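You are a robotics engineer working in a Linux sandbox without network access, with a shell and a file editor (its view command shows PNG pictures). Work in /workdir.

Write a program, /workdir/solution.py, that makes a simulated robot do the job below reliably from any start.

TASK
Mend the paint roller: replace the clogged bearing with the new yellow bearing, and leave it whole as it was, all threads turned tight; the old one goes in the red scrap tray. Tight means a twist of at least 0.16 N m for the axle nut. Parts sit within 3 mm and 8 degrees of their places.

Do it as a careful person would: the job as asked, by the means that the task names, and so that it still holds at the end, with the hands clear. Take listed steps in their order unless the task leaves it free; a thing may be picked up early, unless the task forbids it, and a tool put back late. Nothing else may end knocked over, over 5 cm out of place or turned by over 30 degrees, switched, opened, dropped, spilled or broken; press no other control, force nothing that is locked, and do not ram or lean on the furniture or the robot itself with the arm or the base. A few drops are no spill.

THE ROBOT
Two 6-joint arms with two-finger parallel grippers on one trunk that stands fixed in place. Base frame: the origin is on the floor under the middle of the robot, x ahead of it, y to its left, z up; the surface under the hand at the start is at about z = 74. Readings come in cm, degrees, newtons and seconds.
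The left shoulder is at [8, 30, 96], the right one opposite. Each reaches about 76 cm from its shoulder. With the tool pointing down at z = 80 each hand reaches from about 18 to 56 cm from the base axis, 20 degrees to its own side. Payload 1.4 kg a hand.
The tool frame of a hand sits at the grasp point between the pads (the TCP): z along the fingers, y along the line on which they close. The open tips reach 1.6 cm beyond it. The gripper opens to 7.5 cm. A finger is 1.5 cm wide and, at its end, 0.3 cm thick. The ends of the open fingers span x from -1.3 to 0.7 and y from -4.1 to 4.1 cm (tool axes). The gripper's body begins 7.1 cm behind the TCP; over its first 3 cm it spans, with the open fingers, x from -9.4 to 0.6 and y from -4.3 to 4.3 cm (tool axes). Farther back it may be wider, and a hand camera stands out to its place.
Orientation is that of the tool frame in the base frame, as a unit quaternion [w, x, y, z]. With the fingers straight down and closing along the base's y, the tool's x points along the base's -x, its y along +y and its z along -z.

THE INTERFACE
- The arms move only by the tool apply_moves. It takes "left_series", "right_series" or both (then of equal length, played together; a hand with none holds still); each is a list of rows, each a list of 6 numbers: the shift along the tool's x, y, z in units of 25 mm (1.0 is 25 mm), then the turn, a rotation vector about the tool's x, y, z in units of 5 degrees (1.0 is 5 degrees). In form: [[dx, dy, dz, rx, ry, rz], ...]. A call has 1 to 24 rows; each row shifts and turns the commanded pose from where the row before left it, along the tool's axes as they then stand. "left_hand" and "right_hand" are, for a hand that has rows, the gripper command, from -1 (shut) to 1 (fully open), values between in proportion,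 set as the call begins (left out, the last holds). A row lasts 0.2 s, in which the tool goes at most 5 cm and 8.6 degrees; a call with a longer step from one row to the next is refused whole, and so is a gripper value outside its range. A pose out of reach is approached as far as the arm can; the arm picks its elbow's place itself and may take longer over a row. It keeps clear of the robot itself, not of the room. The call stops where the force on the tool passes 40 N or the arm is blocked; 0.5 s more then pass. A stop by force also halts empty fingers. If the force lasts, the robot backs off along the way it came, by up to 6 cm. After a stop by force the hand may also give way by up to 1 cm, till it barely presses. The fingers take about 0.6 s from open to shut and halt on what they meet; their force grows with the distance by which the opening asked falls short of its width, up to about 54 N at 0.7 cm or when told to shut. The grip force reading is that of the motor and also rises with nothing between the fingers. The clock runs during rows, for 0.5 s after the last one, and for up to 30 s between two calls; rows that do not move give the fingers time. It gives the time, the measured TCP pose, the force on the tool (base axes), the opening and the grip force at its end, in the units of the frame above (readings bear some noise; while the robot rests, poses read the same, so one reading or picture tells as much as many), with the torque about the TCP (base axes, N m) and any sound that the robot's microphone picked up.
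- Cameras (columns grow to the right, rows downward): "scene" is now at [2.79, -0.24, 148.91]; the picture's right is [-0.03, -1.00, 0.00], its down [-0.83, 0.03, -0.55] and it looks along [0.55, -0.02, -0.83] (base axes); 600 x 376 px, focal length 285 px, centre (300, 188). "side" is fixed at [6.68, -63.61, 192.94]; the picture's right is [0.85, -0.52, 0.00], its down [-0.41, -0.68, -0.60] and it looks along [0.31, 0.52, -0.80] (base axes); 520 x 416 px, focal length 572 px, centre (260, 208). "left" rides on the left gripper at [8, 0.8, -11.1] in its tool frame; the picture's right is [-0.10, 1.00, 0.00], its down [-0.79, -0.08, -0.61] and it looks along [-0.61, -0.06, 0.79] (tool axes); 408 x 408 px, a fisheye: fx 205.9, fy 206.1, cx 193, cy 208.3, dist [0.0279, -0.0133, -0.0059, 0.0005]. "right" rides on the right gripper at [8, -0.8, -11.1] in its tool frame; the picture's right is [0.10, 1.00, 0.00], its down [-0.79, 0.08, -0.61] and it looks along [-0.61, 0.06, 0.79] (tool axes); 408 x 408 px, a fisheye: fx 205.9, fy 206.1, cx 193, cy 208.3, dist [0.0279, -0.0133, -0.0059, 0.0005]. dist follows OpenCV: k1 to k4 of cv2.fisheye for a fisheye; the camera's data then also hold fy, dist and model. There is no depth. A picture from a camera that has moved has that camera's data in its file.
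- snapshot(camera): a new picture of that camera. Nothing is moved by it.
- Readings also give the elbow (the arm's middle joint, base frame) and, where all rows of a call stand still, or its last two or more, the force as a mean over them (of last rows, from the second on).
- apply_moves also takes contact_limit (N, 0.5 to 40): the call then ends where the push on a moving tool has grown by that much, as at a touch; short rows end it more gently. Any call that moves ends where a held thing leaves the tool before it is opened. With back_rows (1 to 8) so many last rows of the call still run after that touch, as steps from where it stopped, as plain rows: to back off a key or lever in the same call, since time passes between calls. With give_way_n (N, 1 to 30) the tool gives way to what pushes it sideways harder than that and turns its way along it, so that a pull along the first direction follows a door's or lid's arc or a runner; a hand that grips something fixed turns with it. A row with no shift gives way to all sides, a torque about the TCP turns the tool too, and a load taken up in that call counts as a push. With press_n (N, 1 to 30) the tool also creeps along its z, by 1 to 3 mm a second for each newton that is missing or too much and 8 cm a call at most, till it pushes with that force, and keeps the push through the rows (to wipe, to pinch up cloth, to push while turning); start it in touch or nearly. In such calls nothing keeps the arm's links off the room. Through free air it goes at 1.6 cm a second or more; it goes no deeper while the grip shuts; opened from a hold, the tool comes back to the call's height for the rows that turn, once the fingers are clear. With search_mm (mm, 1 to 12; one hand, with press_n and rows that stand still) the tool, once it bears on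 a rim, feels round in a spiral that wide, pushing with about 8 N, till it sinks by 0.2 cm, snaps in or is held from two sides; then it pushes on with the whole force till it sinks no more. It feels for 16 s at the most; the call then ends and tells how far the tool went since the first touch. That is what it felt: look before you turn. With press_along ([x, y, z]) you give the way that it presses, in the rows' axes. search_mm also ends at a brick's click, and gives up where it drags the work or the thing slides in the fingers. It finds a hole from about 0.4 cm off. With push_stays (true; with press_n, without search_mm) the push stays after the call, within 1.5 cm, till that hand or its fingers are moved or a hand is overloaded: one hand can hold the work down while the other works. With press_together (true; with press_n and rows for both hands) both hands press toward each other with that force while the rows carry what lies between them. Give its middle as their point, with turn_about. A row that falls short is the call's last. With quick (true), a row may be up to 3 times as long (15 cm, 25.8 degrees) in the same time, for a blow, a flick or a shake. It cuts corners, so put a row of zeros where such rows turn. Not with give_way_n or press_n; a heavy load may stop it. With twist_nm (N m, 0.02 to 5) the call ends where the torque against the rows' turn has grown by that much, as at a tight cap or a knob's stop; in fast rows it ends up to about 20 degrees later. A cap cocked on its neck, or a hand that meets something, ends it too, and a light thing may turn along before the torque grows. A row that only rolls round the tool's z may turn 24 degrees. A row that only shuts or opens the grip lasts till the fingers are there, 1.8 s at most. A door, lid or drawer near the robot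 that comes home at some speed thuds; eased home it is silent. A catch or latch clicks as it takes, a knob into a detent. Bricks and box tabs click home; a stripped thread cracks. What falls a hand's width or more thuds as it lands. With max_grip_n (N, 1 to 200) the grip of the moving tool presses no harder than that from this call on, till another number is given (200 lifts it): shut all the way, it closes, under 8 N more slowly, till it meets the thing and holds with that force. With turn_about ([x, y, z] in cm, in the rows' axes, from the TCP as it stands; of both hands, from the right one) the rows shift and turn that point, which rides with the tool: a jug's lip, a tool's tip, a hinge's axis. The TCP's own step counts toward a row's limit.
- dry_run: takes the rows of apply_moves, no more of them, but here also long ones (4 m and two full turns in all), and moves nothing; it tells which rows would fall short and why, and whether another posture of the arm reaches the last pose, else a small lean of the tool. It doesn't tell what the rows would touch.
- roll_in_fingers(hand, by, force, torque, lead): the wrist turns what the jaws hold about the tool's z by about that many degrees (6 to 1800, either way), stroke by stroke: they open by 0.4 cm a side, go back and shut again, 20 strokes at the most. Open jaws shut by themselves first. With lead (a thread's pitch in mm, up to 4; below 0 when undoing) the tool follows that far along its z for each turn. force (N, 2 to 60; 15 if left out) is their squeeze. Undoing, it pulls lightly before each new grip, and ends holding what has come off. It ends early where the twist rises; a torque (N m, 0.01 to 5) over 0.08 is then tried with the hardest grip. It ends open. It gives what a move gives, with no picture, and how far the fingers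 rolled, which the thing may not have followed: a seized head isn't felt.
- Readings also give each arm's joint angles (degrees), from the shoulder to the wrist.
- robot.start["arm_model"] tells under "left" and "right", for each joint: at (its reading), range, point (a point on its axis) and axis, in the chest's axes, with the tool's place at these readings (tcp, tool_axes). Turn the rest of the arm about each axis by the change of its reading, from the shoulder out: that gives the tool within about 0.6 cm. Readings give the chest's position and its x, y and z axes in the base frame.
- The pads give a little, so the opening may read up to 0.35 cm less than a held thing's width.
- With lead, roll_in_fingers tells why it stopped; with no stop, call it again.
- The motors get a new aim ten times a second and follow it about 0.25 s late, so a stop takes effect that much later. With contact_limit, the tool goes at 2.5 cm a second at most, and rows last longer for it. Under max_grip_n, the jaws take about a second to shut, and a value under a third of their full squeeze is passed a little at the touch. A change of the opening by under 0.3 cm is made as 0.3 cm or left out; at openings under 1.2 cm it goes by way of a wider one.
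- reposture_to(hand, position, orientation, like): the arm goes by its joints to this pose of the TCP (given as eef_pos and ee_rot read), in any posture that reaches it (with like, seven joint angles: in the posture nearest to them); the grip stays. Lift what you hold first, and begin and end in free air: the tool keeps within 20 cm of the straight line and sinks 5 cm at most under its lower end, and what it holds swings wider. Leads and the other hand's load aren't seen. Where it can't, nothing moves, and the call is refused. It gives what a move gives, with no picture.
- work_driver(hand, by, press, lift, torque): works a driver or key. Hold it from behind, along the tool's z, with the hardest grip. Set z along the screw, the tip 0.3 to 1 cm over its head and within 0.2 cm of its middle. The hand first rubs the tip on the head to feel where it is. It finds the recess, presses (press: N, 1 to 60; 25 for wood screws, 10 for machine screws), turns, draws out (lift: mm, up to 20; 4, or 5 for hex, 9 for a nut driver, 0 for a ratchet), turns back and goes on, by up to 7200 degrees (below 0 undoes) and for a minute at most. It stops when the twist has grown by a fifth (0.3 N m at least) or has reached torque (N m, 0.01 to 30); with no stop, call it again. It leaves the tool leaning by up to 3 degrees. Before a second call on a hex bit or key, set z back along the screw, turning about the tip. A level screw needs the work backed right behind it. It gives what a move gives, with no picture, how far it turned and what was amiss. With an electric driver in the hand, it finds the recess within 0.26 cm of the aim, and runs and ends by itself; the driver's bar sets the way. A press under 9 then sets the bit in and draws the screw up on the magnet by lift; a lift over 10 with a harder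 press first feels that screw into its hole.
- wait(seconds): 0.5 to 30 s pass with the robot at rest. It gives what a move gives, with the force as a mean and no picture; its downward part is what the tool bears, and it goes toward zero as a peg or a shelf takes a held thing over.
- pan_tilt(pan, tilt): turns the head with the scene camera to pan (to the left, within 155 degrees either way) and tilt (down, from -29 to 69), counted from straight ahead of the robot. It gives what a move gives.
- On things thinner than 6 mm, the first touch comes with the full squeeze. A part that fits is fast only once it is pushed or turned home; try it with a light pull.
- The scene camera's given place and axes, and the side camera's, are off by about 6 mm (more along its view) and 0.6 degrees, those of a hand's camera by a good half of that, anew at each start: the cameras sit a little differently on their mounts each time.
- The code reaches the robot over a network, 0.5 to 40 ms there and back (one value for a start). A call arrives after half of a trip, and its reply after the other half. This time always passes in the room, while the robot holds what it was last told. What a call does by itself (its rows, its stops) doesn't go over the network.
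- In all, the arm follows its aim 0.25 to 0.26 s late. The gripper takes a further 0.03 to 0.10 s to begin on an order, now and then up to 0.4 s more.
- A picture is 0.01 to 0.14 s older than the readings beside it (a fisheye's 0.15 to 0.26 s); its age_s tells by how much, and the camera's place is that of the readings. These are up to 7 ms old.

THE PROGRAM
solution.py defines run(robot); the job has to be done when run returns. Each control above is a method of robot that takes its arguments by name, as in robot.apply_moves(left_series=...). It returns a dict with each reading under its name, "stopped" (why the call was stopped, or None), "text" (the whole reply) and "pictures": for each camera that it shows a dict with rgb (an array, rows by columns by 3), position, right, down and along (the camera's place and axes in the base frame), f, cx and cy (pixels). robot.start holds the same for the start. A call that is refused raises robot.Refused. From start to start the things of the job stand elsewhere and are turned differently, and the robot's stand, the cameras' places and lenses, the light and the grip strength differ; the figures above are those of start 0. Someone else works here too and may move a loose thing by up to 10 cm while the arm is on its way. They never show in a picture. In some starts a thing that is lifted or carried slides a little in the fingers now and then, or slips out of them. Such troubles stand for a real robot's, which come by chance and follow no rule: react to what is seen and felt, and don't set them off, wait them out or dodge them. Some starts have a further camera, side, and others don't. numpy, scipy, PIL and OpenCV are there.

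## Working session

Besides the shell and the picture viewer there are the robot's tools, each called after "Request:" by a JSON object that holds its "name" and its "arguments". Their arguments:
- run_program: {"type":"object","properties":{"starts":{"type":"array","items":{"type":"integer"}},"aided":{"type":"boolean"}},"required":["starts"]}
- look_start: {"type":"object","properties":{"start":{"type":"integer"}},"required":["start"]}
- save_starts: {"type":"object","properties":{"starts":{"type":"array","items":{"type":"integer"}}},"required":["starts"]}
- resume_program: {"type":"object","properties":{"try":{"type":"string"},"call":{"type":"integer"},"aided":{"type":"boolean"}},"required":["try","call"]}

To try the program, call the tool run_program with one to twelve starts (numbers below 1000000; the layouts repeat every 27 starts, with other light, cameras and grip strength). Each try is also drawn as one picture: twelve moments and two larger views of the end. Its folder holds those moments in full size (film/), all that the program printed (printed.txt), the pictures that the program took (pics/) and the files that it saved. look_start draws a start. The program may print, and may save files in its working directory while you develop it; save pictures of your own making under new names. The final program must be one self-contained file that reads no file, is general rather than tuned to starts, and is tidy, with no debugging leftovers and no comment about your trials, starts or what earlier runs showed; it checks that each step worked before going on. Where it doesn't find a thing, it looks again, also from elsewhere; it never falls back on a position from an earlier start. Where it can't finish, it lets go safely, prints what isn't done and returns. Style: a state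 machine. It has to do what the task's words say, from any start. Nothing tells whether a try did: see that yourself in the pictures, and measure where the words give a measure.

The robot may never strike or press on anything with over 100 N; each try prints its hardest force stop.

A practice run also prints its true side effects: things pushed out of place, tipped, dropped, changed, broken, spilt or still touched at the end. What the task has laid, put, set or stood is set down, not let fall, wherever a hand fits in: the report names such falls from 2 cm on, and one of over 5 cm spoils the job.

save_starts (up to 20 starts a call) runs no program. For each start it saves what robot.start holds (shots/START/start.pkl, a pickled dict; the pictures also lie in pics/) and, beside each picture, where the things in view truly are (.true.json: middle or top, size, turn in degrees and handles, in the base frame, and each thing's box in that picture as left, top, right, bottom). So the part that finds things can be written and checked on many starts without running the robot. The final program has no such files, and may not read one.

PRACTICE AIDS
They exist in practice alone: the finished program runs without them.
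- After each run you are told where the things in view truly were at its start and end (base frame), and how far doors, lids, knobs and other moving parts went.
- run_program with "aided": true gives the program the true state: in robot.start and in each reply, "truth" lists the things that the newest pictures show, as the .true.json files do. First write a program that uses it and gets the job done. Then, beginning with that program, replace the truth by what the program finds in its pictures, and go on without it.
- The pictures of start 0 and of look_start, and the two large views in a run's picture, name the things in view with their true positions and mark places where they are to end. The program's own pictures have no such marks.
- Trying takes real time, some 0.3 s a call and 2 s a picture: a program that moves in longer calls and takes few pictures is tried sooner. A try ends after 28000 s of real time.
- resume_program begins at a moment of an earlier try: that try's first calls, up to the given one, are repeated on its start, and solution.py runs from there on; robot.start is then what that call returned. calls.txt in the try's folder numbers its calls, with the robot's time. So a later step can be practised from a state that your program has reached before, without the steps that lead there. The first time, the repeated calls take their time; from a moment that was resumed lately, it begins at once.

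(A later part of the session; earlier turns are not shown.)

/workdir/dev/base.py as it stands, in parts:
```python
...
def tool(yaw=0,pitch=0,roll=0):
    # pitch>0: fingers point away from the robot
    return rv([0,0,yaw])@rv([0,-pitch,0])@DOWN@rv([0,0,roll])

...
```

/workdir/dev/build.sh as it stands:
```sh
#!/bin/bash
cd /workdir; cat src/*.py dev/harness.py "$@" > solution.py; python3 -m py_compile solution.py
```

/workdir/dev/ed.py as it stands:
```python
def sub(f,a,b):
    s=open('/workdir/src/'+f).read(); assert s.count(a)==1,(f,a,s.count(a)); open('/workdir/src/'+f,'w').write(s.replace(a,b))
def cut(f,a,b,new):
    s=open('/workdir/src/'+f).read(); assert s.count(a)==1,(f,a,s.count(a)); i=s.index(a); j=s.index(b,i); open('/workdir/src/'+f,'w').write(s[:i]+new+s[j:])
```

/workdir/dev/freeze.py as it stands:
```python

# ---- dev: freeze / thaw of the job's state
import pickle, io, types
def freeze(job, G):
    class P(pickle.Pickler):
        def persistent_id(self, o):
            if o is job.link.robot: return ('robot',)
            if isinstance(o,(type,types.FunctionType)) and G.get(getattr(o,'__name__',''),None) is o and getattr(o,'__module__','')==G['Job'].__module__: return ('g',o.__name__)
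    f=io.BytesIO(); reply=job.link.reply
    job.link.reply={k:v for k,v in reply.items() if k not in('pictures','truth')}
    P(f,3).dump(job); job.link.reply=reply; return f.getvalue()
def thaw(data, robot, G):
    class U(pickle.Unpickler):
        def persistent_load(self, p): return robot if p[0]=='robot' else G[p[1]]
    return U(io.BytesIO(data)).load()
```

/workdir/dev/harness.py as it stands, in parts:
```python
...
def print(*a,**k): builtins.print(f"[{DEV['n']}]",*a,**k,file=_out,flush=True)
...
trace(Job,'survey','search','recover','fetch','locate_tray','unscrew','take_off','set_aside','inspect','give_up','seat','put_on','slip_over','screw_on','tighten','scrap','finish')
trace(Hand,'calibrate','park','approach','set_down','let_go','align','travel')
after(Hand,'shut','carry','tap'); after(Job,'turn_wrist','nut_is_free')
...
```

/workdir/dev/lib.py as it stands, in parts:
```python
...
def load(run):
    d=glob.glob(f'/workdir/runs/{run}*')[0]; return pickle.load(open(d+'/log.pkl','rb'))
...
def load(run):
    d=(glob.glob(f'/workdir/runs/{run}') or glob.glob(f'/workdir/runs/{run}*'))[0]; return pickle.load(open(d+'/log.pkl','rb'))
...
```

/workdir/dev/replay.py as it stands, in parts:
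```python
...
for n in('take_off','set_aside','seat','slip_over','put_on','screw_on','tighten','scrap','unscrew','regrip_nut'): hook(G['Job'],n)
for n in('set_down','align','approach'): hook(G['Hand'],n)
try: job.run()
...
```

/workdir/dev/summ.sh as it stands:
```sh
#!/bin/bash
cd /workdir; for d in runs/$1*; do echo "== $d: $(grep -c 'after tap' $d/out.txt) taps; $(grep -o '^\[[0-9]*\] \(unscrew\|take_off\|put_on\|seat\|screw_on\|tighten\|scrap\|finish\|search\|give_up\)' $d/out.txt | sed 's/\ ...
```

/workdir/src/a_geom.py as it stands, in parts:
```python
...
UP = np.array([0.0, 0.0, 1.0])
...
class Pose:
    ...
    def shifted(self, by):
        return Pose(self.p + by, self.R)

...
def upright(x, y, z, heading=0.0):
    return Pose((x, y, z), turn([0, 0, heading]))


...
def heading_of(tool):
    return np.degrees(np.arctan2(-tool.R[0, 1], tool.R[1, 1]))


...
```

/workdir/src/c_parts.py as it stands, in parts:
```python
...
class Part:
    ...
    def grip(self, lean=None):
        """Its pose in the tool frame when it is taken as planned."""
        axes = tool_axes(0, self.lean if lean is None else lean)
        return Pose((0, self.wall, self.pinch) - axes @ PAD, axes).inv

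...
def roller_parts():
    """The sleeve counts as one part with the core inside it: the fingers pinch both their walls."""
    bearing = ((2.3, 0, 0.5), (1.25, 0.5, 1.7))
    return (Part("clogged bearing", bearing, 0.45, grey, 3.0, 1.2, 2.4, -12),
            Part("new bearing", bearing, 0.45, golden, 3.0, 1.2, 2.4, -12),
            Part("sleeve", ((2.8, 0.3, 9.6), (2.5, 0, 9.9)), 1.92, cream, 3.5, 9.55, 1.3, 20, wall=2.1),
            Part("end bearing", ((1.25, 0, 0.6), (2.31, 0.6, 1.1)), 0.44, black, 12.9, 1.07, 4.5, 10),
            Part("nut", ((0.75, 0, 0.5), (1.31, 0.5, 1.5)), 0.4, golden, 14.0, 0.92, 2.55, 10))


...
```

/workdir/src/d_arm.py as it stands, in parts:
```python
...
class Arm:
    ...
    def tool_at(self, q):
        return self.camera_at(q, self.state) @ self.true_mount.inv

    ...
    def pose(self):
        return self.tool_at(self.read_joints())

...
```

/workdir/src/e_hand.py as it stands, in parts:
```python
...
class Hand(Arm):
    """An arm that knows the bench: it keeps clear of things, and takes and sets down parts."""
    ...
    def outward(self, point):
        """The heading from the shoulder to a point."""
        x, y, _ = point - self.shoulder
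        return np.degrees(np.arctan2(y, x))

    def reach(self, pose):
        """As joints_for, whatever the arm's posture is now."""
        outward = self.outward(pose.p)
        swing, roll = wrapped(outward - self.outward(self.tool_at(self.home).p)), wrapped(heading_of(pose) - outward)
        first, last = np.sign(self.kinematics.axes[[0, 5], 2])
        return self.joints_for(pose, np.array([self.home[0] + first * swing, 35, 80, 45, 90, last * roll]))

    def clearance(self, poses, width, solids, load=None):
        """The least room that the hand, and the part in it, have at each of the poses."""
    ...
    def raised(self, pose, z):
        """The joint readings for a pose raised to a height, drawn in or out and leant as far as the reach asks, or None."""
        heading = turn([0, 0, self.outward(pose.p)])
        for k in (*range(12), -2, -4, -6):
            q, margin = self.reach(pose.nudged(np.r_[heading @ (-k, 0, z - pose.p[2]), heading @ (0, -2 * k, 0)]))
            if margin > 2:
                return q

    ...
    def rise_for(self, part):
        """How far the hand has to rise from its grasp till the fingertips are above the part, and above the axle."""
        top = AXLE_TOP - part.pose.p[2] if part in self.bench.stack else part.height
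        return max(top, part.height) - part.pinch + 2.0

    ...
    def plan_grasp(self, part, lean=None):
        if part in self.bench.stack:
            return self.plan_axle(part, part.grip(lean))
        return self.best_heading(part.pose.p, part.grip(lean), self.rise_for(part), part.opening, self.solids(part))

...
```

```bash
cd /workdir && for d in runs/027*; do awk '/approach end bearing/{f=1} f&&/after shut/{print $(NF-1); f=0}' $d/out.txt; done | sort | tr '\n' ' '; echo; for d in runs/027*; do awk '/approach (clogged|new)/{f=1} f&&/after shut/{print $(NF-1); f=0}' $d/out.txt; done | sort | tr '\n' ' '; echo;  grep -h "after shut" runs/027*/out.txt | awk '$NF>35{print $(NF-1)}' | sort | uniq -c | tr '\n' ' ' | sed 's/  */ /g'
```

```text
1.44 4.24 4.24 4.24 4.24 4.25 4.25 4.26 4.26 4.26 4.26 4.26 4.26 4.27 4.27 4.28 4.28 4.37 4.55 4.58 4.6 4.6 4.61 
2.42 2.42 2.43 2.43 2.44 2.44 2.44 2.44 2.45 2.47 2.47 2.48 2.5 2.5 2.51 2.52 2.55 2.55 2.56 2.56 2.56 2.56 2.56 2.56 2.56 2.57 2.58 2.58 2.58 2.58 2.59 2.59 2.59 2.6 4.24 
 6 2.39 6 2.4 10 2.41 34 2.42 19 2.43 21 2.44 5 2.46 7 2.47 9 2.48 2 2.49 4 2.5 5 2.51 13 2.52 4 2.53 39 2.54 43 2.55 56 2.56 33 2.57 67 2.58 19 2.59 
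```

```bash
cd /workdir && sed -i 's/black, 12.9, 1.07, 4.5, 10)/black, 12.9, 1.07, 4.42, 10)/' src/c_parts.py && sed -i "s/trace(Hand,'calibrate',/trace(Hand,'press','calibrate',/" dev/harness.py && dev/build.sh && cp -r src old/src_032
```

```text
(no output)
```

Request:
{"name": "run_program", "arguments": {"starts": [27,28,29,30,31,32,33,34,35,36,37,38], "aided": true}}

```text
start 27: the program ran to its end; ended at 1263 s after 770 calls; force stops 0; side effects: none; picture: runs/032_start27/film.png
truly, at the start (base frame, cm): new yellow bearing middle [45.8, 1.6, 75.7], turned -177.0 degrees; short roller sleeve middle [43.0, 23.0, 83.3], turned -90.0 degrees; black end bearing middle [43.0, 23.0, 88.3], turned -90.0 degrees; axle nut middle [43.0, 23.0, 89.7], turned -90.0 degrees; clogged bearing middle [43.0, 23.0, 78.7], turned -90.0 degrees; roller scrap top [51.0, -28.5, 75.3], turned -90.0 degrees; red scrap tray middle [51.0, -28.5, 76.0], turned -90.0 degrees; clamped roller frame middle [50.7, 23.0, 82.6], turned -90.0 degrees; roller work board middle [52.0, -3.0, 74.4], turned -90.0 degrees; wax pot middle [74.7, 32.0, 77.1], turned -90.0 degrees; green touch-up pot middle [74.7, 24.0, 77.5], turned -90.0 degrees
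truly, at the end (base frame, cm): new yellow bearing middle [43.0, 23.1, 78.7], turned -171.0 degrees; short roller sleeve middle [42.9, 23.0, 83.3], turned -97.0 degrees; black end bearing middle [43.0, 23.1, 88.3], turned -87.0 degrees; axle nut middle [43.0, 23.0, 89.7], turned -145.0 degrees; clogged bearing middle [50.5, -28.7, 76.1], turned -134.0 degrees; roller scrap top [51.0, -28.5, 75.3], turned -90.0 degrees; red scrap tray middle [51.0, -28.5, 76.0], turned -90.0 degrees; clamped roller frame middle [50.7, 23.0, 82.6], turned -90.0 degrees

start 28: the program ran to its end; ended at 1254 s after 796 calls; force stops 0; side effects: none; picture: runs/032_start28/film.png
truly, at the start (base frame, cm): new yellow bearing middle [47.5, 13.1, 75.7], turned 167.0 degrees; short roller sleeve middle [48.0, 23.0, 83.3], turned -90.0 degrees; black end bearing middle [48.0, 23.0, 88.3], turned -90.0 degrees; axle nut middle [48.0, 23.0, 89.7], turned -90.0 degrees; clogged bearing middle [48.0, 23.0, 78.7], turned -90.0 degrees; roller scrap top [56.0, -28.5, 75.3], turned -90.0 degrees; red scrap tray middle [56.0, -28.5, 76.0], turned -90.0 degrees; clamped roller frame middle [55.7, 23.0, 82.6], turned -90.0 degrees; roller work board middle [57.0, -3.0, 74.4], turned -90.0 degrees; wax pot middle [79.7, 32.0, 77.1], turned -90.0 degrees; green touch-up pot middle [79.7, 24.0, 77.5], turned -90.0 degrees
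truly, at the end (base frame, cm): new yellow bearing middle [48.0, 23.1, 78.7], turned 177.0 degrees; short roller sleeve middle [47.9, 23.1, 83.3], turned 166.0 degrees; black end bearing middle [48.0, 23.1, 88.3], turned -77.0 degrees; axle nut middle [48.0, 23.0, 89.7], turned -124.0 degrees; clogged bearing middle [55.9, -28.6, 76.1], turned -110.0 degrees; roller scrap top [56.0, -28.5, 75.3], turned -90.0 degrees; red scrap tray middle [56.0, -28.5, 76.0], turned -90.0 degrees; clamped roller frame middle [55.8, 23.0, 82.6], turned -90.0 degrees

start 29: the program ran to its end; ended at 1249 s after 771 calls; force stops 0; side effects: none; picture: runs/032_start29/film.png
truly, at the start (base frame, cm): new yellow bearing middle [40.6, 7.6, 75.7], turned -43.0 degrees; short roller sleeve middle [48.0, 18.0, 83.3], turned -90.0 degrees; black end bearing middle [48.0, 18.0, 88.3], turned -90.0 degrees; axle nut middle [48.0, 18.0, 89.7], turned -90.0 degrees; clogged bearing middle [48.0, 18.0, 78.7], turned -90.0 degrees; roller scrap top [56.0, -33.5, 75.3], turned -90.0 degrees; red scrap tray middle [56.0, -33.5, 76.0], turned -90.0 degrees; clamped roller frame middle [55.7, 18.0, 82.6], turned -90.0 degrees; roller work board middle [57.0, -8.0, 74.4], turned -90.0 degrees; wax pot middle [79.7, 27.0, 77.1], turned -90.0 degrees; green touch-up pot middle [79.7, 19.0, 77.5], turned -90.0 degrees
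truly, at the end (base frame, cm): new yellow bearing middle [48.0, 17.9, 78.7], turned -23.0 degrees; short roller sleeve middle [47.9, 17.9, 83.3], turned -94.0 degrees; black end bearing middle [48.0, 17.9, 88.4], turned -85.0 degrees; axle nut middle [48.0, 17.9, 89.7], turned -158.0 degrees; clogged bearing middle [56.4, -33.7, 76.1], turned -158.0 degrees; roller scrap top [56.0, -33.5, 75.3], turned -90.0 degrees; red scrap tray middle [56.0, -33.5, 76.0], turned -90.0 degrees; clamped roller frame middle [55.7, 18.0, 82.6], turned -90.0 degrees

start 30: the program ran to its end; ended at 902 s after 598 calls; force stops 0; side effects: none; picture: runs/032_start30/film.png
truly, at the start (base frame, cm): new yellow bearing middle [44.4, -0.1, 75.7], turned 132.0 degrees; short roller sleeve middle [48.0, 18.0, 83.3], turned -90.0 degrees; black end bearing middle [48.0, 18.0, 88.3], turned -90.0 degrees; axle nut middle [48.0, 18.0, 89.7], turned -90.0 degrees; clogged bearing middle [48.0, 18.0, 78.7], turned -90.0 degrees; roller scrap top [56.0, -33.5, 75.3], turned -90.0 degrees; red scrap tray middle [56.0, -33.5, 76.0], turned -90.0 degrees; clamped roller frame middle [55.7, 18.0, 82.6], turned -90.0 degrees; roller work board middle [57.0, -8.0, 74.4], turned -90.0 degrees; wax pot middle [79.7, 27.0, 77.1], turned -90.0 degrees; green touch-up pot middle [79.7, 19.0, 77.5], turned -90.0 degrees
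truly, at the end (base frame, cm): new yellow bearing middle [48.0, 17.8, 78.7], turned -22.0 degrees; orange roller core middle [48.0, 17.9, 83.4], turned -107.0 degrees; short roller sleeve middle [47.9, 17.8, 83.3], turned -106.0 degrees; black end bearing middle [53.2, 6.9, 75.4], turned -93.0 degrees; axle nut middle [42.8, -5.8, 75.6], turned 172.0 degrees; clogged bearing middle [50.9, 1.9, 75.7], turned 35.0 degrees; roller scrap top [56.0, -33.5, 75.3], turned -90.0 degrees; red scrap tray middle [56.0, -33.5, 76.0], turned -90.0 degrees; clamped roller frame middle [55.7, 17.9, 82.6], turned -89.0 degrees

start 31: the program ran to its end; ended at 1265 s after 774 calls; force stops 0; side effects: none; picture: runs/032_start31/film.png
truly, at the start (base frame, cm): new yellow bearing middle [49.9, 3.1, 75.7], turned -112.0 degrees; short roller sleeve middle [48.0, 23.0, 83.3], turned -90.0 degrees; black end bearing middle [48.0, 23.0, 88.3], turned -90.0 degrees; axle nut middle [48.0, 23.0, 89.7], turned -90.0 degrees; clogged bearing middle [48.0, 23.0, 78.7], turned -90.0 degrees; roller scrap top [56.0, -28.5, 75.3], turned -90.0 degrees; red scrap tray middle [56.0, -28.5, 76.0], turned -90.0 degrees; clamped roller frame middle [55.7, 23.0, 82.6], turned -90.0 degrees; roller work board middle [57.0, -3.0, 74.4], turned -90.0 degrees; wax pot middle [79.7, 32.0, 77.1], turned -90.0 degrees; green touch-up pot middle [79.7, 24.0, 77.5], turned -90.0 degrees
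truly, at the end (base frame, cm): new yellow bearing middle [48.0, 23.0, 78.7], turned -99.0 degrees; short roller sleeve middle [47.8, 23.0, 83.3], turned -95.0 degrees; black end bearing middle [48.0, 23.0, 88.3], turned -78.0 degrees; axle nut middle [48.0, 22.9, 89.7], turned -135.0 degrees; clogged bearing middle [55.8, -28.3, 76.1], turned 177.0 degrees; roller scrap top [56.0, -28.5, 75.3], turned -90.0 degrees; red scrap tray middle [56.0, -28.5, 76.0], turned -90.0 degrees; clamped roller frame middle [55.7, 23.0, 82.6], turned -90.0 degrees

start 32: the program ran to its end; ended at 1183 s after 715 calls; force stops 0; side effects: none; picture: runs/032_start32/film.png
truly, at the start (base frame, cm): new yellow bearing middle [36.2, 10.3, 75.7], turned -19.0 degrees; short roller sleeve middle [43.0, 23.0, 83.3], turned -90.0 degrees; black end bearing middle [43.0, 23.0, 88.3], turned -90.0 degrees; axle nut middle [43.0, 23.0, 89.7], turned -90.0 degrees; clogged bearing middle [43.0, 23.0, 78.7], turned -90.0 degrees; roller scrap top [51.0, -28.5, 75.3], turned -90.0 degrees; red scrap tray middle [51.0, -28.5, 76.0], turned -90.0 degrees; clamped roller frame middle [50.7, 23.0, 82.6], turned -90.0 degrees; roller work board middle [52.0, -3.0, 74.4], turned -90.0 degrees; wax pot middle [74.7, 32.0, 77.1], turned -90.0 degrees; green touch-up pot middle [74.7, 24.0, 77.5], turned -90.0 degrees
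truly, at the end (base frame, cm): new yellow bearing middle [43.0, 23.0, 78.7], turned -58.0 degrees; short roller sleeve middle [42.9, 22.9, 83.3], turned -85.0 degrees; black end bearing middle [43.0, 23.0, 88.3], turned -89.0 degrees; axle nut middle [43.0, 23.0, 89.7], turned -160.0 degrees; clogged bearing middle [50.6, -28.9, 76.1], turned -73.0 degrees; roller scrap top [51.0, -28.5, 75.3], turned -90.0 degrees; red scrap tray middle [51.0, -28.5, 76.0], turned -90.0 degrees; clamped roller frame middle [50.8, 23.0, 82.6], turned -90.0 degrees

start 33: the program ran to its end; ended at 1201 s after 699 calls; force stops 0; side effects: none; picture: runs/032_start33/film.png
truly, at the start (base frame, cm): new yellow bearing middle [34.2, 9.8, 75.7], turned -3.0 degrees; short roller sleeve middle [38.0, 28.0, 83.3], turned -90.0 degrees; black end bearing middle [38.0, 28.0, 88.3], turned -90.0 degrees; axle nut middle [38.0, 28.0, 89.7], turned -90.0 degrees; clogged bearing middle [38.0, 28.0, 78.7], turned -90.0 degrees; roller scrap top [46.0, -23.5, 75.3], turned -90.0 degrees; red scrap tray middle [46.0, -23.5, 76.0], turned -90.0 degrees; roller work board middle [47.0, 2.0, 74.4], turned -90.0 degrees; clamped roller frame middle [45.7, 28.0, 82.6], turned -90.0 degrees; yellow duster middle [81.4, -38.2, 76.3], its own corners [[71.9, -30.9, 74.1], [74.8, -39.3, 74.1], [74.0, -48.4, 74.6], [87.7, -33.5, 74.1]], 26% lying open
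truly, at the end (base frame, cm): new yellow bearing middle [37.9, 28.0, 78.7], turned -26.0 degrees; short roller sleeve middle [37.8, 27.9, 83.3], turned -98.0 degrees; black end bearing middle [37.9, 28.0, 88.3], turned -90.0 degrees; axle nut middle [37.9, 28.0, 89.7], turned -162.0 degrees; clogged bearing middle [45.5, -23.8, 76.1], turned -71.0 degrees; roller scrap top [46.0, -23.5, 75.3], turned -90.0 degrees; red scrap tray middle [46.0, -23.5, 76.0], turned -90.0 degrees

start 34: the program ran to its end; ended at 1260 s after 785 calls; force stops 0; side effects: none; picture: runs/032_start34/film.png
truly, at the start (base frame, cm): new yellow bearing middle [52.2, 12.8, 75.7], turned -102.0 degrees; short roller sleeve middle [48.0, 23.0, 83.3], turned -90.0 degrees; black end bearing middle [48.0, 23.0, 88.3], turned -90.0 degrees; axle nut middle [48.0, 23.0, 89.7], turned -90.0 degrees; clogged bearing middle [48.0, 23.0, 78.7], turned -90.0 degrees; roller scrap top [56.0, -28.5, 75.3], turned -90.0 degrees; red scrap tray middle [56.0, -28.5, 76.0], turned -90.0 degrees; clamped roller frame middle [55.7, 23.0, 82.6], turned -90.0 degrees; roller work board middle [57.0, -3.0, 74.4], turned -90.0 degrees; wax pot middle [79.7, 32.0, 77.1], turned -90.0 degrees; green touch-up pot middle [79.7, 24.0, 77.5], turned -90.0 degrees
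truly, at the end (base frame, cm): new yellow bearing middle [48.0, 23.0, 78.7], turned 98.0 degrees; short roller sleeve middle [48.0, 23.0, 83.3], turned -84.0 degrees; black end bearing middle [48.1, 23.0, 88.3], turned -150.0 degrees; axle nut middle [48.0, 23.0, 89.7], turned -165.0 degrees; clogged bearing middle [56.4, -29.2, 76.1], turned 49.0 degrees; roller scrap top [56.0, -28.5, 75.3], turned -90.0 degrees; red scrap tray middle [56.0, -28.5, 76.0], turned -90.0 degrees; clamped roller frame middle [55.8, 23.0, 82.6], turned -90.0 degrees

start 35: the program ran to its end; ended at 1162 s after 684 calls; force stops 0; side effects: none; picture: runs/032_start35/film.png
truly, at the start (base frame, cm): new yellow bearing middle [42.9, 15.9, 75.7], turned -112.0 degrees; short roller sleeve middle [43.0, 28.0, 83.3], turned -90.0 degrees; black end bearing middle [43.0, 28.0, 88.3], turned -90.0 degrees; axle nut middle [43.0, 28.0, 89.7], turned -90.0 degrees; clogged bearing middle [43.0, 28.0, 78.7], turned -90.0 degrees; roller scrap top [51.0, -23.5, 75.3], turned -90.0 degrees; red scrap tray middle [51.0, -23.5, 76.0], turned -90.0 degrees; roller work board middle [52.0, 2.0, 74.4], turned -90.0 degrees
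truly, at the end (base frame, cm): new yellow bearing middle [43.0, 28.0, 78.7], turned 165.0 degrees; short roller sleeve middle [42.9, 27.9, 83.3], turned -83.0 degrees; black end bearing middle [43.0, 28.0, 88.3], turned -84.0 degrees; axle nut middle [43.0, 28.0, 89.7], turned -148.0 degrees; clogged bearing middle [50.7, -23.8, 76.1], turned -75.0 degrees; roller scrap top [51.0, -23.5, 75.3], turned -90.0 degrees; red scrap tray middle [51.0, -23.5, 76.0], turned -90.0 degrees

start 36: the program ran to its end; ended at 1269 s after 770 calls; force stops 0; side effects: none; picture: runs/032_start36/film.png
truly, at the start (base frame, cm): new yellow bearing middle [45.6, 15.8, 75.7], turned -175.0 degrees; short roller sleeve middle [43.0, 28.0, 83.3], turned -90.0 degrees; black end bearing middle [43.0, 28.0, 88.3], turned -90.0 degrees; axle nut middle [43.0, 28.0, 89.7], turned -90.0 degrees; clogged bearing middle [43.0, 28.0, 78.7], turned -90.0 degrees; roller scrap top [51.0, -23.5, 75.3], turned -90.0 degrees; red scrap tray middle [51.0, -23.5, 76.0], turned -90.0 degrees; roller work board middle [52.0, 2.0, 74.4], turned -90.0 degrees
truly, at the end (base frame, cm): short roller sleeve middle [42.9, 28.0, 83.3], turned -112.0 degrees; black end bearing middle [43.0, 28.1, 88.3], turned -70.0 degrees; axle nut middle [43.0, 28.0, 89.7], turned -136.0 degrees; clogged bearing middle [50.6, -23.8, 76.1], turned -74.0 degrees; roller scrap top [51.0, -23.5, 75.3], turned -90.0 degrees; red scrap tray middle [51.0, -23.5, 76.0], turned -90.0 degrees

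start 37: the program ran to its end; ended at 1183 s after 731 calls; force stops 0; side effects: none; picture: runs/032_start37/film.png
truly, at the start (base frame, cm): new yellow bearing middle [43.2, 0.7, 75.7], turned 127.0 degrees; short roller sleeve middle [43.0, 23.0, 83.3], turned -90.0 degrees; black end bearing middle [43.0, 23.0, 88.3], turned -90.0 degrees; axle nut middle [43.0, 23.0, 89.7], turned -90.0 degrees; clogged bearing middle [43.0, 23.0, 78.7], turned -90.0 degrees; roller scrap top [51.0, -28.5, 75.3], turned -90.0 degrees; red scrap tray middle [51.0, -28.5, 76.0], turned -90.0 degrees; clamped roller frame middle [50.7, 23.0, 82.6], turned -90.0 degrees; roller work board middle [52.0, -3.0, 74.4], turned -90.0 degrees; wax pot middle [74.7, 32.0, 77.1], turned -90.0 degrees; green touch-up pot middle [74.7, 24.0, 77.5], turned -90.0 degrees
truly, at the end (base frame, cm): new yellow bearing middle [42.9, 23.0, 78.7], turned 125.0 degrees; short roller sleeve middle [42.8, 23.0, 83.3], turned -88.0 degrees; black end bearing middle [42.9, 23.0, 88.3], turned -78.0 degrees; axle nut middle [43.0, 23.0, 89.7], turned -155.0 degrees; clogged bearing middle [50.7, -28.4, 76.1], turned -108.0 degrees; roller scrap top [51.0, -28.5, 75.3], turned -90.0 degrees; red scrap tray middle [51.0, -28.5, 76.0], turned -90.0 degrees; clamped roller frame middle [50.7, 23.0, 82.6], turned -90.0 degrees

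start 38: the program ran to its end; ended at 1290 s after 807 calls; force stops 0; side effects: none; picture: runs/032_start38/film.png
truly, at the start (base frame, cm): new yellow bearing middle [49.4, 22.6, 75.7], turned 21.0 degrees; short roller sleeve middle [48.0, 33.0, 83.3], turned -90.0 degrees; black end bearing middle [48.0, 33.0, 88.3], turned -90.0 degrees; axle nut middle [48.0, 33.0, 89.7], turned -90.0 degrees; clogged bearing middle [48.0, 33.0, 78.7], turned -90.0 degrees; roller scrap top [56.0, -18.5, 75.3], turned -90.0 degrees; red scrap tray middle [56.0, -18.5, 76.0], turned -90.0 degrees; roller work board middle [57.0, 7.0, 74.4], turned -90.0 degrees
truly, at the end (base frame, cm): new yellow bearing middle [48.0, 33.0, 78.7], turned -106.0 degrees; short roller sleeve middle [48.1, 32.9, 83.3], turned -86.0 degrees; black end bearing middle [48.1, 33.0, 88.3], turned -90.0 degrees; axle nut middle [48.0, 33.0, 89.7], turned -123.0 degrees; clogged bearing middle [56.1, -19.0, 76.1], turned 54.0 degrees; roller scrap top [56.0, -18.5, 75.3], turned -90.0 degrees; red scrap tray middle [56.0, -18.5, 76.0], turned -90.0 degrees
```

```bash
cd /workdir; dev/summ.sh 032 4; python3 /tmp/n.py '032*' | grep . | cut -c1-300
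```

```text
== runs/032_start27: 4 taps; 24sea 27uns 196tak 229tak 264tak 297put 307sea 310put 344sea 367put 408sea 421put 479sea 517put 548scr 683tig 709scr 766fin 
[301] Trouble: the new bearing is not where it was.
[683] STOPPED stopped in row 24 (left hand): the held thing left the tool; the commanded pose is now the measured one
== runs/032_start28: 4 taps; 24sea 27uns 188tak 219tak 260tak 291put 318sea 341put 402sea 416put 466sea 504put 538scr 688tig 716scr 792fin 
[688] STOPPED stopped in row 16 (left hand): the held thing left the tool; the commanded pose is now the measured one
== runs/032_start29: 4 taps; 25sea 28uns 206tak 236tak 276tak 315put 360sea 381put 439sea 451put 494sea 507put 555scr 691tig 707scr 767fin 
== runs/032_start30: 2 taps; 25sea 28uns 246tak 275tak 339tak 379put 433sea 447put 488sea 498put 507sea 507put 515sea 515put 523sea 523put 531sea 531put 539sea 539put 547sea 547put 555sea 555put 563sea 563put 571sea 571put 579sea 579put 587sea 587put 595sea 595put 596giv 
[499] Trouble: the left hand finds no free way.
[508] Trouble: the left hand finds no free way.
[516] Trouble: the left hand finds no free way.
[524] Trouble: the left hand finds no free way.
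== runs/032_start31: 4 taps; 24sea 27uns 197tak 227tak 268tak 301put 344sea 359put 412sea 427put 477sea 515put 558scr 692tig 710scr 770fin 
== runs/032_start32: 4 taps; 25sea 28uns 182tak 214tak 255tak 291put 321sea 335put 381sea 395put 428sea 442put 501scr 625tig 649scr 711fin 
== runs/032_start33: 4 taps; 25sea 28uns 182tak 212tak 253tak 290put 325sea 342put 384sea 396put 426sea 464put 493scr 615tig 630scr 695fin 
[615] STOPPED stopped in row 3 (left hand): the held thing left the tool; the commanded pose is now the measured one
== runs/032_start34: 4 taps; 24sea 27uns 194tak 226tak 267tak 300put 348sea 362put 404sea 425put 475sea 491put 545scr 688tig 716scr 781fin 
[688] STOPPED stopped in row 4 (left hand): the held thing left the tool; the commanded pose is now the measured one
== runs/032_start35: 4 taps; 25sea 28uns 184tak 216tak 261tak 294put 324sea 337put 391sea 406put 436sea 450put 486scr 598tig 618scr 680fin 
== runs/032_start36: 4 taps; 25sea 28uns 197tak 245tak 280tak 315put 356sea 372put 415sea 429put 476sea 514put 529sea 532put 566scr 692tig 708scr 766fin 
[520] Trouble: the nut is not where it was.
== runs/032_start37: 4 taps; 24sea 27uns 190tak 223tak 259tak 291put 329sea 340put 378sea 394put 429sea 453put 525scr 650tig 671scr 727fin 
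== runs/032_start38: 4 taps; 25sea 28uns 212tak 241tak 288tak 323put 361sea 384put 433sea 445put 492sea 530put 581scr 724tig 740scr 802fin 
start27 z0.8 .08 .08s z0.2 .08 .07s .12 .14s z0.1 S24(0.03L)s z0.0 T[1:35] z0.0 
start28 z0.8 .06s .07s .08 .18s z0.1 T[3:22 34 39] z0.0 
start29 z0.8 .05 .08s .10 .07s z0.2 .15 .10s .12 .32s z0.1 T[2:33 35] z0.1 
start31 z0.8 .02s .08s .12 .10s z0.1 .32s .28s z0.0 T[2:27 42] z0.0 
start32 z0.8 .07 .05s z0.2 .10s .06s .11 .23s z0.1 T[10:22 31 28 32 32 33 33 30 34 45] z0.0 
start33 z0.8 .13s .08s .08s .12s z0.1 .12s S3(0.11L)s z0.0 T[2:29 38] z0.0 
start34 z0.8 .08 .08s .10 .21s z0.1 .15s S4(-0.03L)s z0.0 T[3:21 33 35] z0.0 
start35 z0.8 .08s .07s z0.2 .12s .07s .09s .27s z0.1 T[6:22 32 28 32 30 35] z0.0 
start36 z0.8 .07 .09s z0.2 .12 .08s .08 .20s z0.1 .33s .34s z0.0 T[2:27 53] z0.0 
start37 z0.8 .12 .07s .07s .25s z0.1 T[6:24 27 33 34 29 37] z0.0 
start38 z0.8 .07s .25s z0.1 T[2:23 37] z0.1 
```

```bash
cd /workdir && grep -n "Trouble" runs/032_start30/out.txt | head -3; tail -25 runs/032_start30/out.txt | cut -c1-170
```

```text
282:[499] Trouble: the left hand finds no free way.
305:[508] Trouble: the left hand finds no free way.
328:[516] Trouble: the left hand finds no free way.
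[589]    TRUE end bearing [  5.2 -11.1   0.5] tilt 0 foot 0.0 | believed [  5.16 -11.     0.  ]
[589]    TRUE nut [ -5.2 -23.8   0.7] tilt 0 foot 0.0 | believed [ -5.21 -23.7    0.  ]
[589] recover
[589] inspect
[589]  park
[589]  travel [-6.29  1.94 21.25]
[592]      fit sleeve [-0.1  -0.22  3.46] tilt 0.4 moved [-0.   -0.02 -0.04] agree 0.97 col 1.00 | err [-0.02  0.    0.01] tilt 0 foot 3.5
[592]      fit sleeve [-0.73  0.01  4.61] tilt 0.5 moved [-0.64  0.21 -0.09] agree 0.63 col 0.90 | err [-0.67  0.23  1.16] tilt 0 foot 3.5
[592]     = seen_on_axle True
[592]  travel [-9.74 -5.85 21.25]
[595]      fit clogged bearing [  2.86 -16.12  -0.  ] tilt 0.0 moved [-0.01 -0.04 -0.  ] agree 0.74 col 1.00 | err [-0.04 -0.02  0.05] tilt 0 foot 0.0
[595]      fit end bearing [  5.16 -11.01  -0.  ] tilt 0.1 moved [-0.01 -0.01 -0.  ] agree 1.00 col 1.00 | err [-0.04  0.09  0.05] tilt 0 foot 0.0
[595]      fit nut [ -5.2  -23.71  -0.  ] tilt 0.0 moved [ 0.02 -0.01 -0.  ] agree 0.91 col 1.00 | err [0.   0.09 0.05] tilt 0 foot 0.0
[595] search
[595] put_on
[595]  fetch end bearing left (10,)
[595]   park
[595]   approach end bearing 10 0.0
[596]    travel [  5.09 -11.14   4.24]
[596] Trouble: the left hand finds no free way.
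[596] give_up
[596]  park
[596]   travel [-16.3   30.08  22.58]
[598]  park
[598] Not done: the end bearing is not on the axle; the nut is not on the axle; the nut is not tightened; the clogged bearing is not in the tray
```

```bash
cd /workdir && sed -i "s/for n in('set_down','align','approach')/for n in('set_down','align','approach','travel')/" dev/replay.py && python3 dev/replay.py 032_start30 499 508 && cat > /tmp/t.py <<'E'
exec(open('/workdir/dev/lib.py').read()); exec(open('/workdir/dev/freeze.py').read())
for n in (499,508):
    F=pickle.load(open(f'/workdir/frozen/032_start30_{n}.pkl','rb'))
    class R: start=F['start']
    job=thaw(F['job'],R(),globals()); h=job.hand; b=job.bench; E=b.end_bearing
    heading,score=h.plan_grasp(E,10); print(heading,score,h.outward(E.pose.p), 'shoulder',h.shoulder)
    goal=upright(*E.pose.p+h.rise_for(E)*UP,heading)@E.grip(10).inv
    here=h.tool_at(h.aim); print(here.p,heading_of(here),goal.p,heading_of(goal),h.reach(goal))
    solids=h.solids(None)
    for z in range(6,37,3):
        q=h.raised(goal,z); p=h.tool_at(q) if q is not None else None
        print(z,q if q is not None else None, p and p.p, p and h.clearance([p],h.width,solids), p and np.argmin([h.clearance([p],h.width,[s])[0] for s in solids]))
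E
python3 /tmp/t.py
```

```text
frozen 499 before travel
frozen 508 before travel
62.809353834124465 0.3620520420882101 -27.190646165875535 shoulder [-40.7   12.53  16.66]
[ 0.15  1.85 18.25] -17.215461615498622 [  5.1  -11.17   4.24] 62.80935383412447 (array([23.45, 69.38, 37.61, 71.58, 96.31, 89.6 ]), np.float64(8.806166158903139))
6 [23.44 69.08 34.21 75.28 96.31 89.59] [  5.1  -11.17   6.  ] [1.28] 9
9 [23.33 59.97 45.09 71.49 96.2  89.49] [  4.21 -10.71   9.  ] [0.77] 9
12 [23.31 60.4  37.45 78.7  96.2  89.48] [  4.21 -10.71  12.  ] [2.15] 9
15 [23.19 53.25 44.11 77.17 96.08 89.38] [  3.32 -10.25  15.  ] [2.96] 9
18 [23.07 47.38 48.   77.13 95.96 89.27] [ 2.43 -9.79 18.  ] [4.11] 9
21 [22.93 42.43 49.97 78.11 95.82 89.16] [ 1.55 -9.33 21.  ] [5.39] 10
24 [22.79 38.28 50.3  79.91 95.68 89.05] [ 0.66 -8.88 24.  ] [6.76] 0
27 [22.64 34.93 49.07 82.47 95.52 88.93] [-0.23 -8.42 27.  ] [9.33] 0
30 [22.47 32.46 46.19 85.81 95.36 88.81] [-1.12 -7.96 30.  ] [12.22] 0
33 [22.13 24.47 52.16 83.8  94.99 88.57] [-2.9  -7.04 33.  ] [15.02] 0
36 [21.72 17.79 55.42 83.2  94.56 88.32] [-4.67 -6.12 36.  ] [17.84] 0
62.831675220480264 0.336084774716928 -27.168324779519736 shoulder [-40.7   12.53  16.66]
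[-9.76 -5.82 21.27] -30.734462696967064 [  5.08 -11.14   4.24] 62.831675220480264 (array([23.61, 69.31, 37.99, 71.4 , 96.23, 89.86]), np.float64(8.993103522183315))
6 [23.6  68.99 34.63 75.08 96.23 89.85] [  5.08 -11.14   6.  ] [1.22] 9
9 [23.58 70.56 24.69 83.46 96.23 89.84] [  5.08 -11.14   9.  ] [1.52] 10
12 [23.48 60.31 37.87 78.51 96.12 89.74] [  4.2  -10.68  12.  ] [2.1] 9
15 [23.36 53.18 44.48 77.01 96.01 89.64] [  3.31 -10.22  15.  ] [2.92] 9
18 [23.24 47.32 48.35 76.98 95.88 89.53] [ 2.42 -9.77 18.  ] [4.07] 9
21 [23.11 42.37 50.31 77.96 95.75 89.43] [ 1.53 -9.31 21.  ] [5.39] 10
24 [22.97 38.21 50.65 79.77 95.61 89.32] [ 0.64 -8.85 24.  ] [6.75] 0
27 [22.82 34.85 49.44 82.32 95.46 89.2 ] [-0.25 -8.39 27.  ] [9.33] 0
30 [22.66 32.37 46.58 85.65 95.3  89.08] [-1.13 -7.93 30.  ] [12.22] 0
33 [22.32 24.39 52.52 83.67 94.94 88.85] [-2.91 -7.01 33.  ] [15.02] 0
36 [21.92 17.71 55.76 83.08 94.52 88.6 ] [-4.69 -6.09 36.  ] [17.84] 0
```

```bash
cd /workdir && cat >> /tmp/t.py <<'E'
    self=h; end=h.reach(goal)[0]
    up, down = [self.aim], [end]
    for z in range(0, 37, 3):
        up += [self.raised(here, z)] if z > here.p[2] + 0.5 else []
        down += [self.raised(goal, z)] if z > goal.p[2] + 0.5 else []
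        path = up[:1]
        for q in up[1:] + down[::-1]:
            path += list(np.linspace(path[-1], q, int(abs(q - path[-1]) @ self.ROW_WEIGHTS / 3) + 2)[1:])
        fine = np.vstack([np.linspace(a, b, 2, endpoint=False) for a, b in zip(path, path[1:])] + [end])
        room = self.clearance([self.tool_at(q) for q in fine], self.width, solids, self.held)
        gone = np.r_[0, np.cumsum(abs(np.diff(fine, axis=0)) @ self.ROW_WEIGHTS)]
        needed = np.minimum(np.minimum(room[0] + gone / 12, room[-1] + (gone[-1] - gone) / 12) - 0.25, 2.0)
        k=np.argmin(room-needed); p=self.tool_at(fine[k])
        if z>20: print(z,(room-needed).min(),room[k],needed[k],p.p,np.argmin([h.clearance([p],h.width,[s])[0] for s in solids]),gone[-1]-gone[k],room[-1])
    for roll in range(-110,111,20):
        heading = h.outward(E.pose.p) + roll; tool = upright(*E.pose.p, heading) @ E.grip(10).inv
        print(roll, round(h.reach(tool.shifted(2*UP))[1],1), h.clearance([tool.shifted(z * UP) for z in (0,2,5,8)], E.opening, h.solids(E)),end='; ')
E
python3 /tmp/t.py | tail -8 | cut -c1-900
```

```text
36 [21.92 17.71 55.76 83.08 94.52 88.6 ] [-4.69 -6.09 36.  ] [17.84] 0
21 -0.7349315895945403 1.2650684104054597 2.0 [  5.12 -11.16   8.4 ] 9 14.197878813447176 1.223195256364837
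24 -0.7349315895945403 1.2650684104054597 2.0 [  5.12 -11.16   8.4 ] 9 14.197878813447176 1.223195256364837
27 -0.7349315895945403 1.2650684104054597 2.0 [  5.12 -11.16   8.4 ] 9 14.197878813447176 1.223195256364837
30 -0.7349315895945403 1.2650684104054597 2.0 [  5.12 -11.16   8.4 ] 9 14.197878813447176 1.223195256364837
33 -0.7349315895945403 1.2650684104054597 2.0 [  5.12 -11.16   8.4 ] 9 14.197878813447176 1.223195256364837
36 -0.7349315895945403 1.2650684104054597 2.0 [  5.12 -11.16   8.4 ] 9 14.197878813447176 1.223195256364837
-110 8.9 [0.33 1.85 3.29 3.29]; -90 8.9 [-1.01  0.88  3.81  4.05]; -70 9.0 [-1.31  0.68  1.37  3.19]; -50 9.0 [-2.85 -1.63 -0.42  2.52]; -30 9.0 [-3.53 -1.63 -0.48  2.52]; -10 9.0 [-0.38 -0.38  1.37  2.52]; 10 9.0 [-0.04  0.76  3.25  4.37]; 30 9.0 [0.04 1.09 3.44 3.44]; 50 9.0 [0.88 1.93 3.24 3.24]; 70 9.0 [0.82 1.36 2.71 2.75]; 90 9.0 [1.24 1.24 1.24 2.  ]; 110 7.8 [0.71 0.71 1.04 2.  ]; 
```

```bash
cd /workdir && for f in $(grep -l "not where it was\|not between" runs/02[3-9]*/out.txt runs/03*/out.txt); do p=$(grep -m1 -o "the [a-z ]* is not \(where\|between\)" $f | sed 's/the //; s/ is not.*//'); echo -n "$f $p: "; grep -m1 "TRUE $p" $f | sed 's/  */ /g' | cut -c1-120; done; grep -h "moved by\|someone\|Someone" runs/03*/printed.txt runs/03*/calls.txt | head -3; ls runs/032_start36
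```

```text
runs/023_start1/out.txt core: [305] TRUE core [ -3.9 -30.8 5. ] tilt 0 foot 0.0 | believed [0. 0. 3.5]
runs/023_start11/out.txt clogged bearing: [192] TRUE clogged bearing [0. 0.1 3.8] tilt 0 foot 3.0 | believed [0. 0. 3.]
runs/023_start13/out.txt core: [370] TRUE core [ 9.85 -22.04 1.7 ] tilt 90 foot -0.5 | believed [0. 0. 3.5]
runs/023_start15/out.txt sleeve: [543] TRUE sleeve [ -1.2 -37.9 4.9] tilt 0 foot 0.0 | believed [ -4.13 -30.91 0. ]
runs/023_start4/out.txt core: [365] TRUE core [ -4.1 -32.8 5. ] tilt 0 foot 0.0 | believed [0. 0. 3.5]
runs/023_start6/out.txt core: [300] TRUE core [ 7. -28.1 5. ] tilt 0 foot 0.0 | believed [0. 0. 3.5]
runs/023_start7/out.txt sleeve: [529] TRUE sleeve [ 0.2 -28.6 5.1] tilt 5 foot 0.0 | believed [ -4.05 -32.01 0. ]
runs/027_start18/out.txt new bearing: [335] TRUE new bearing [ -2.6 -21.6 0.8] tilt 0 foot 0.0 | believed [ -4.86 -19.58 0. ]
runs/027_start24/out.txt new bearing: [587] TRUE new bearing [-0.1 0. 3.8] tilt 0 foot 3.0 | believed [-0.1 -0.01 3. ]
runs/032_start27/out.txt new bearing: [302] TRUE new bearing [ 8.4 -18.4 0.8] tilt 0 foot 0.0 | believed [ 2.86 -21.5 0. ]
runs/032_start36/out.txt nut: [521] TRUE nut [ 6.2 -21.7 0.7] tilt 0 foot 0.0 | believed [ 9.78 -12.83 0. ]
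calls.txt
film
film.png
log.pkl
out.txt
pics
printed.txt
solution.py
```

Request:
{"name": "save_starts", "arguments": {"starts": [40,41,42,43,44,45,46,47,48,49,50,51,52,53,66,67,93,94,120,121]}}

```text
shots/40: start.pkl, pics/000_scene.true.json, pics/000_right.true.json, pics/000_left.true.json, pics/000_side.true.json
shots/41: start.pkl, pics/000_scene.true.json, pics/000_right.true.json, pics/000_left.true.json, pics/000_side.true.json
shots/42: start.pkl, pics/000_scene.true.json, pics/000_right.true.json, pics/000_left.true.json, pics/000_side.true.json
shots/43: start.pkl, pics/000_scene.true.json, pics/000_right.true.json, pics/000_left.true.json, pics/000_side.true.json
shots/44: start.pkl, pics/000_scene.true.json, pics/000_right.true.json, pics/000_left.true.json, pics/000_side.true.json
shots/45: start.pkl, pics/000_scene.true.json, pics/000_right.true.json, pics/000_left.true.json, pics/000_side.true.json
shots/46: start.pkl, pics/000_scene.true.json, pics/000_right.true.json, pics/000_left.true.json, pics/000_side.true.json
shots/47: start.pkl, pics/000_scene.true.json, pics/000_right.true.json, pics/000_left.true.json, pics/000_side.true.json
shots/48: start.pkl, pics/000_scene.true.json, pics/000_right.true.json, pics/000_left.true.json, pics/000_side.true.json
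shots/49: start.pkl, pics/000_scene.true.json, pics/000_right.true.json, pics/000_left.true.json, pics/000_side.true.json
shots/50: start.pkl, pics/000_scene.true.json, pics/000_right.true.json, pics/000_left.true.json, pics/000_side.true.json
shots/51: start.pkl, pics/000_scene.true.json, pics/000_right.true.json, pics/000_left.true.json, pics/000_side.true.json
shots/52: start.pkl, pics/000_scene.true.json, pics/000_right.true.json, pics/000_left.true.json, pics/000_side.true.json
shots/53: start.pkl, pics/000_scene.true.json, pics/000_right.true.json, pics/000_left.true.json, pics/000_side.true.json
shots/66: start.pkl, pics/000_scene.true.json, pics/000_right.true.json, pics/000_left.true.json, pics/000_side.true.json
shots/67: start.pkl, pics/000_scene.true.json, pics/000_right.true.json, pics/000_left.true.json, pics/000_side.true.json
shots/93: start.pkl, pics/000_scene.true.json, pics/000_right.true.json, pics/000_left.true.json, pics/000_side.true.json
shots/94: start.pkl, pics/000_scene.true.json, pics/000_right.true.json, pics/000_left.true.json, pics/000_side.true.json
shots/120: start.pkl, pics/000_scene.true.json, pics/000_right.true.json, pics/000_left.true.json, pics/000_side.true.json
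shots/121: start.pkl, pics/000_scene.true.json, pics/000_right.true.json, pics/000_left.true.json, pics/000_side.true.json
```

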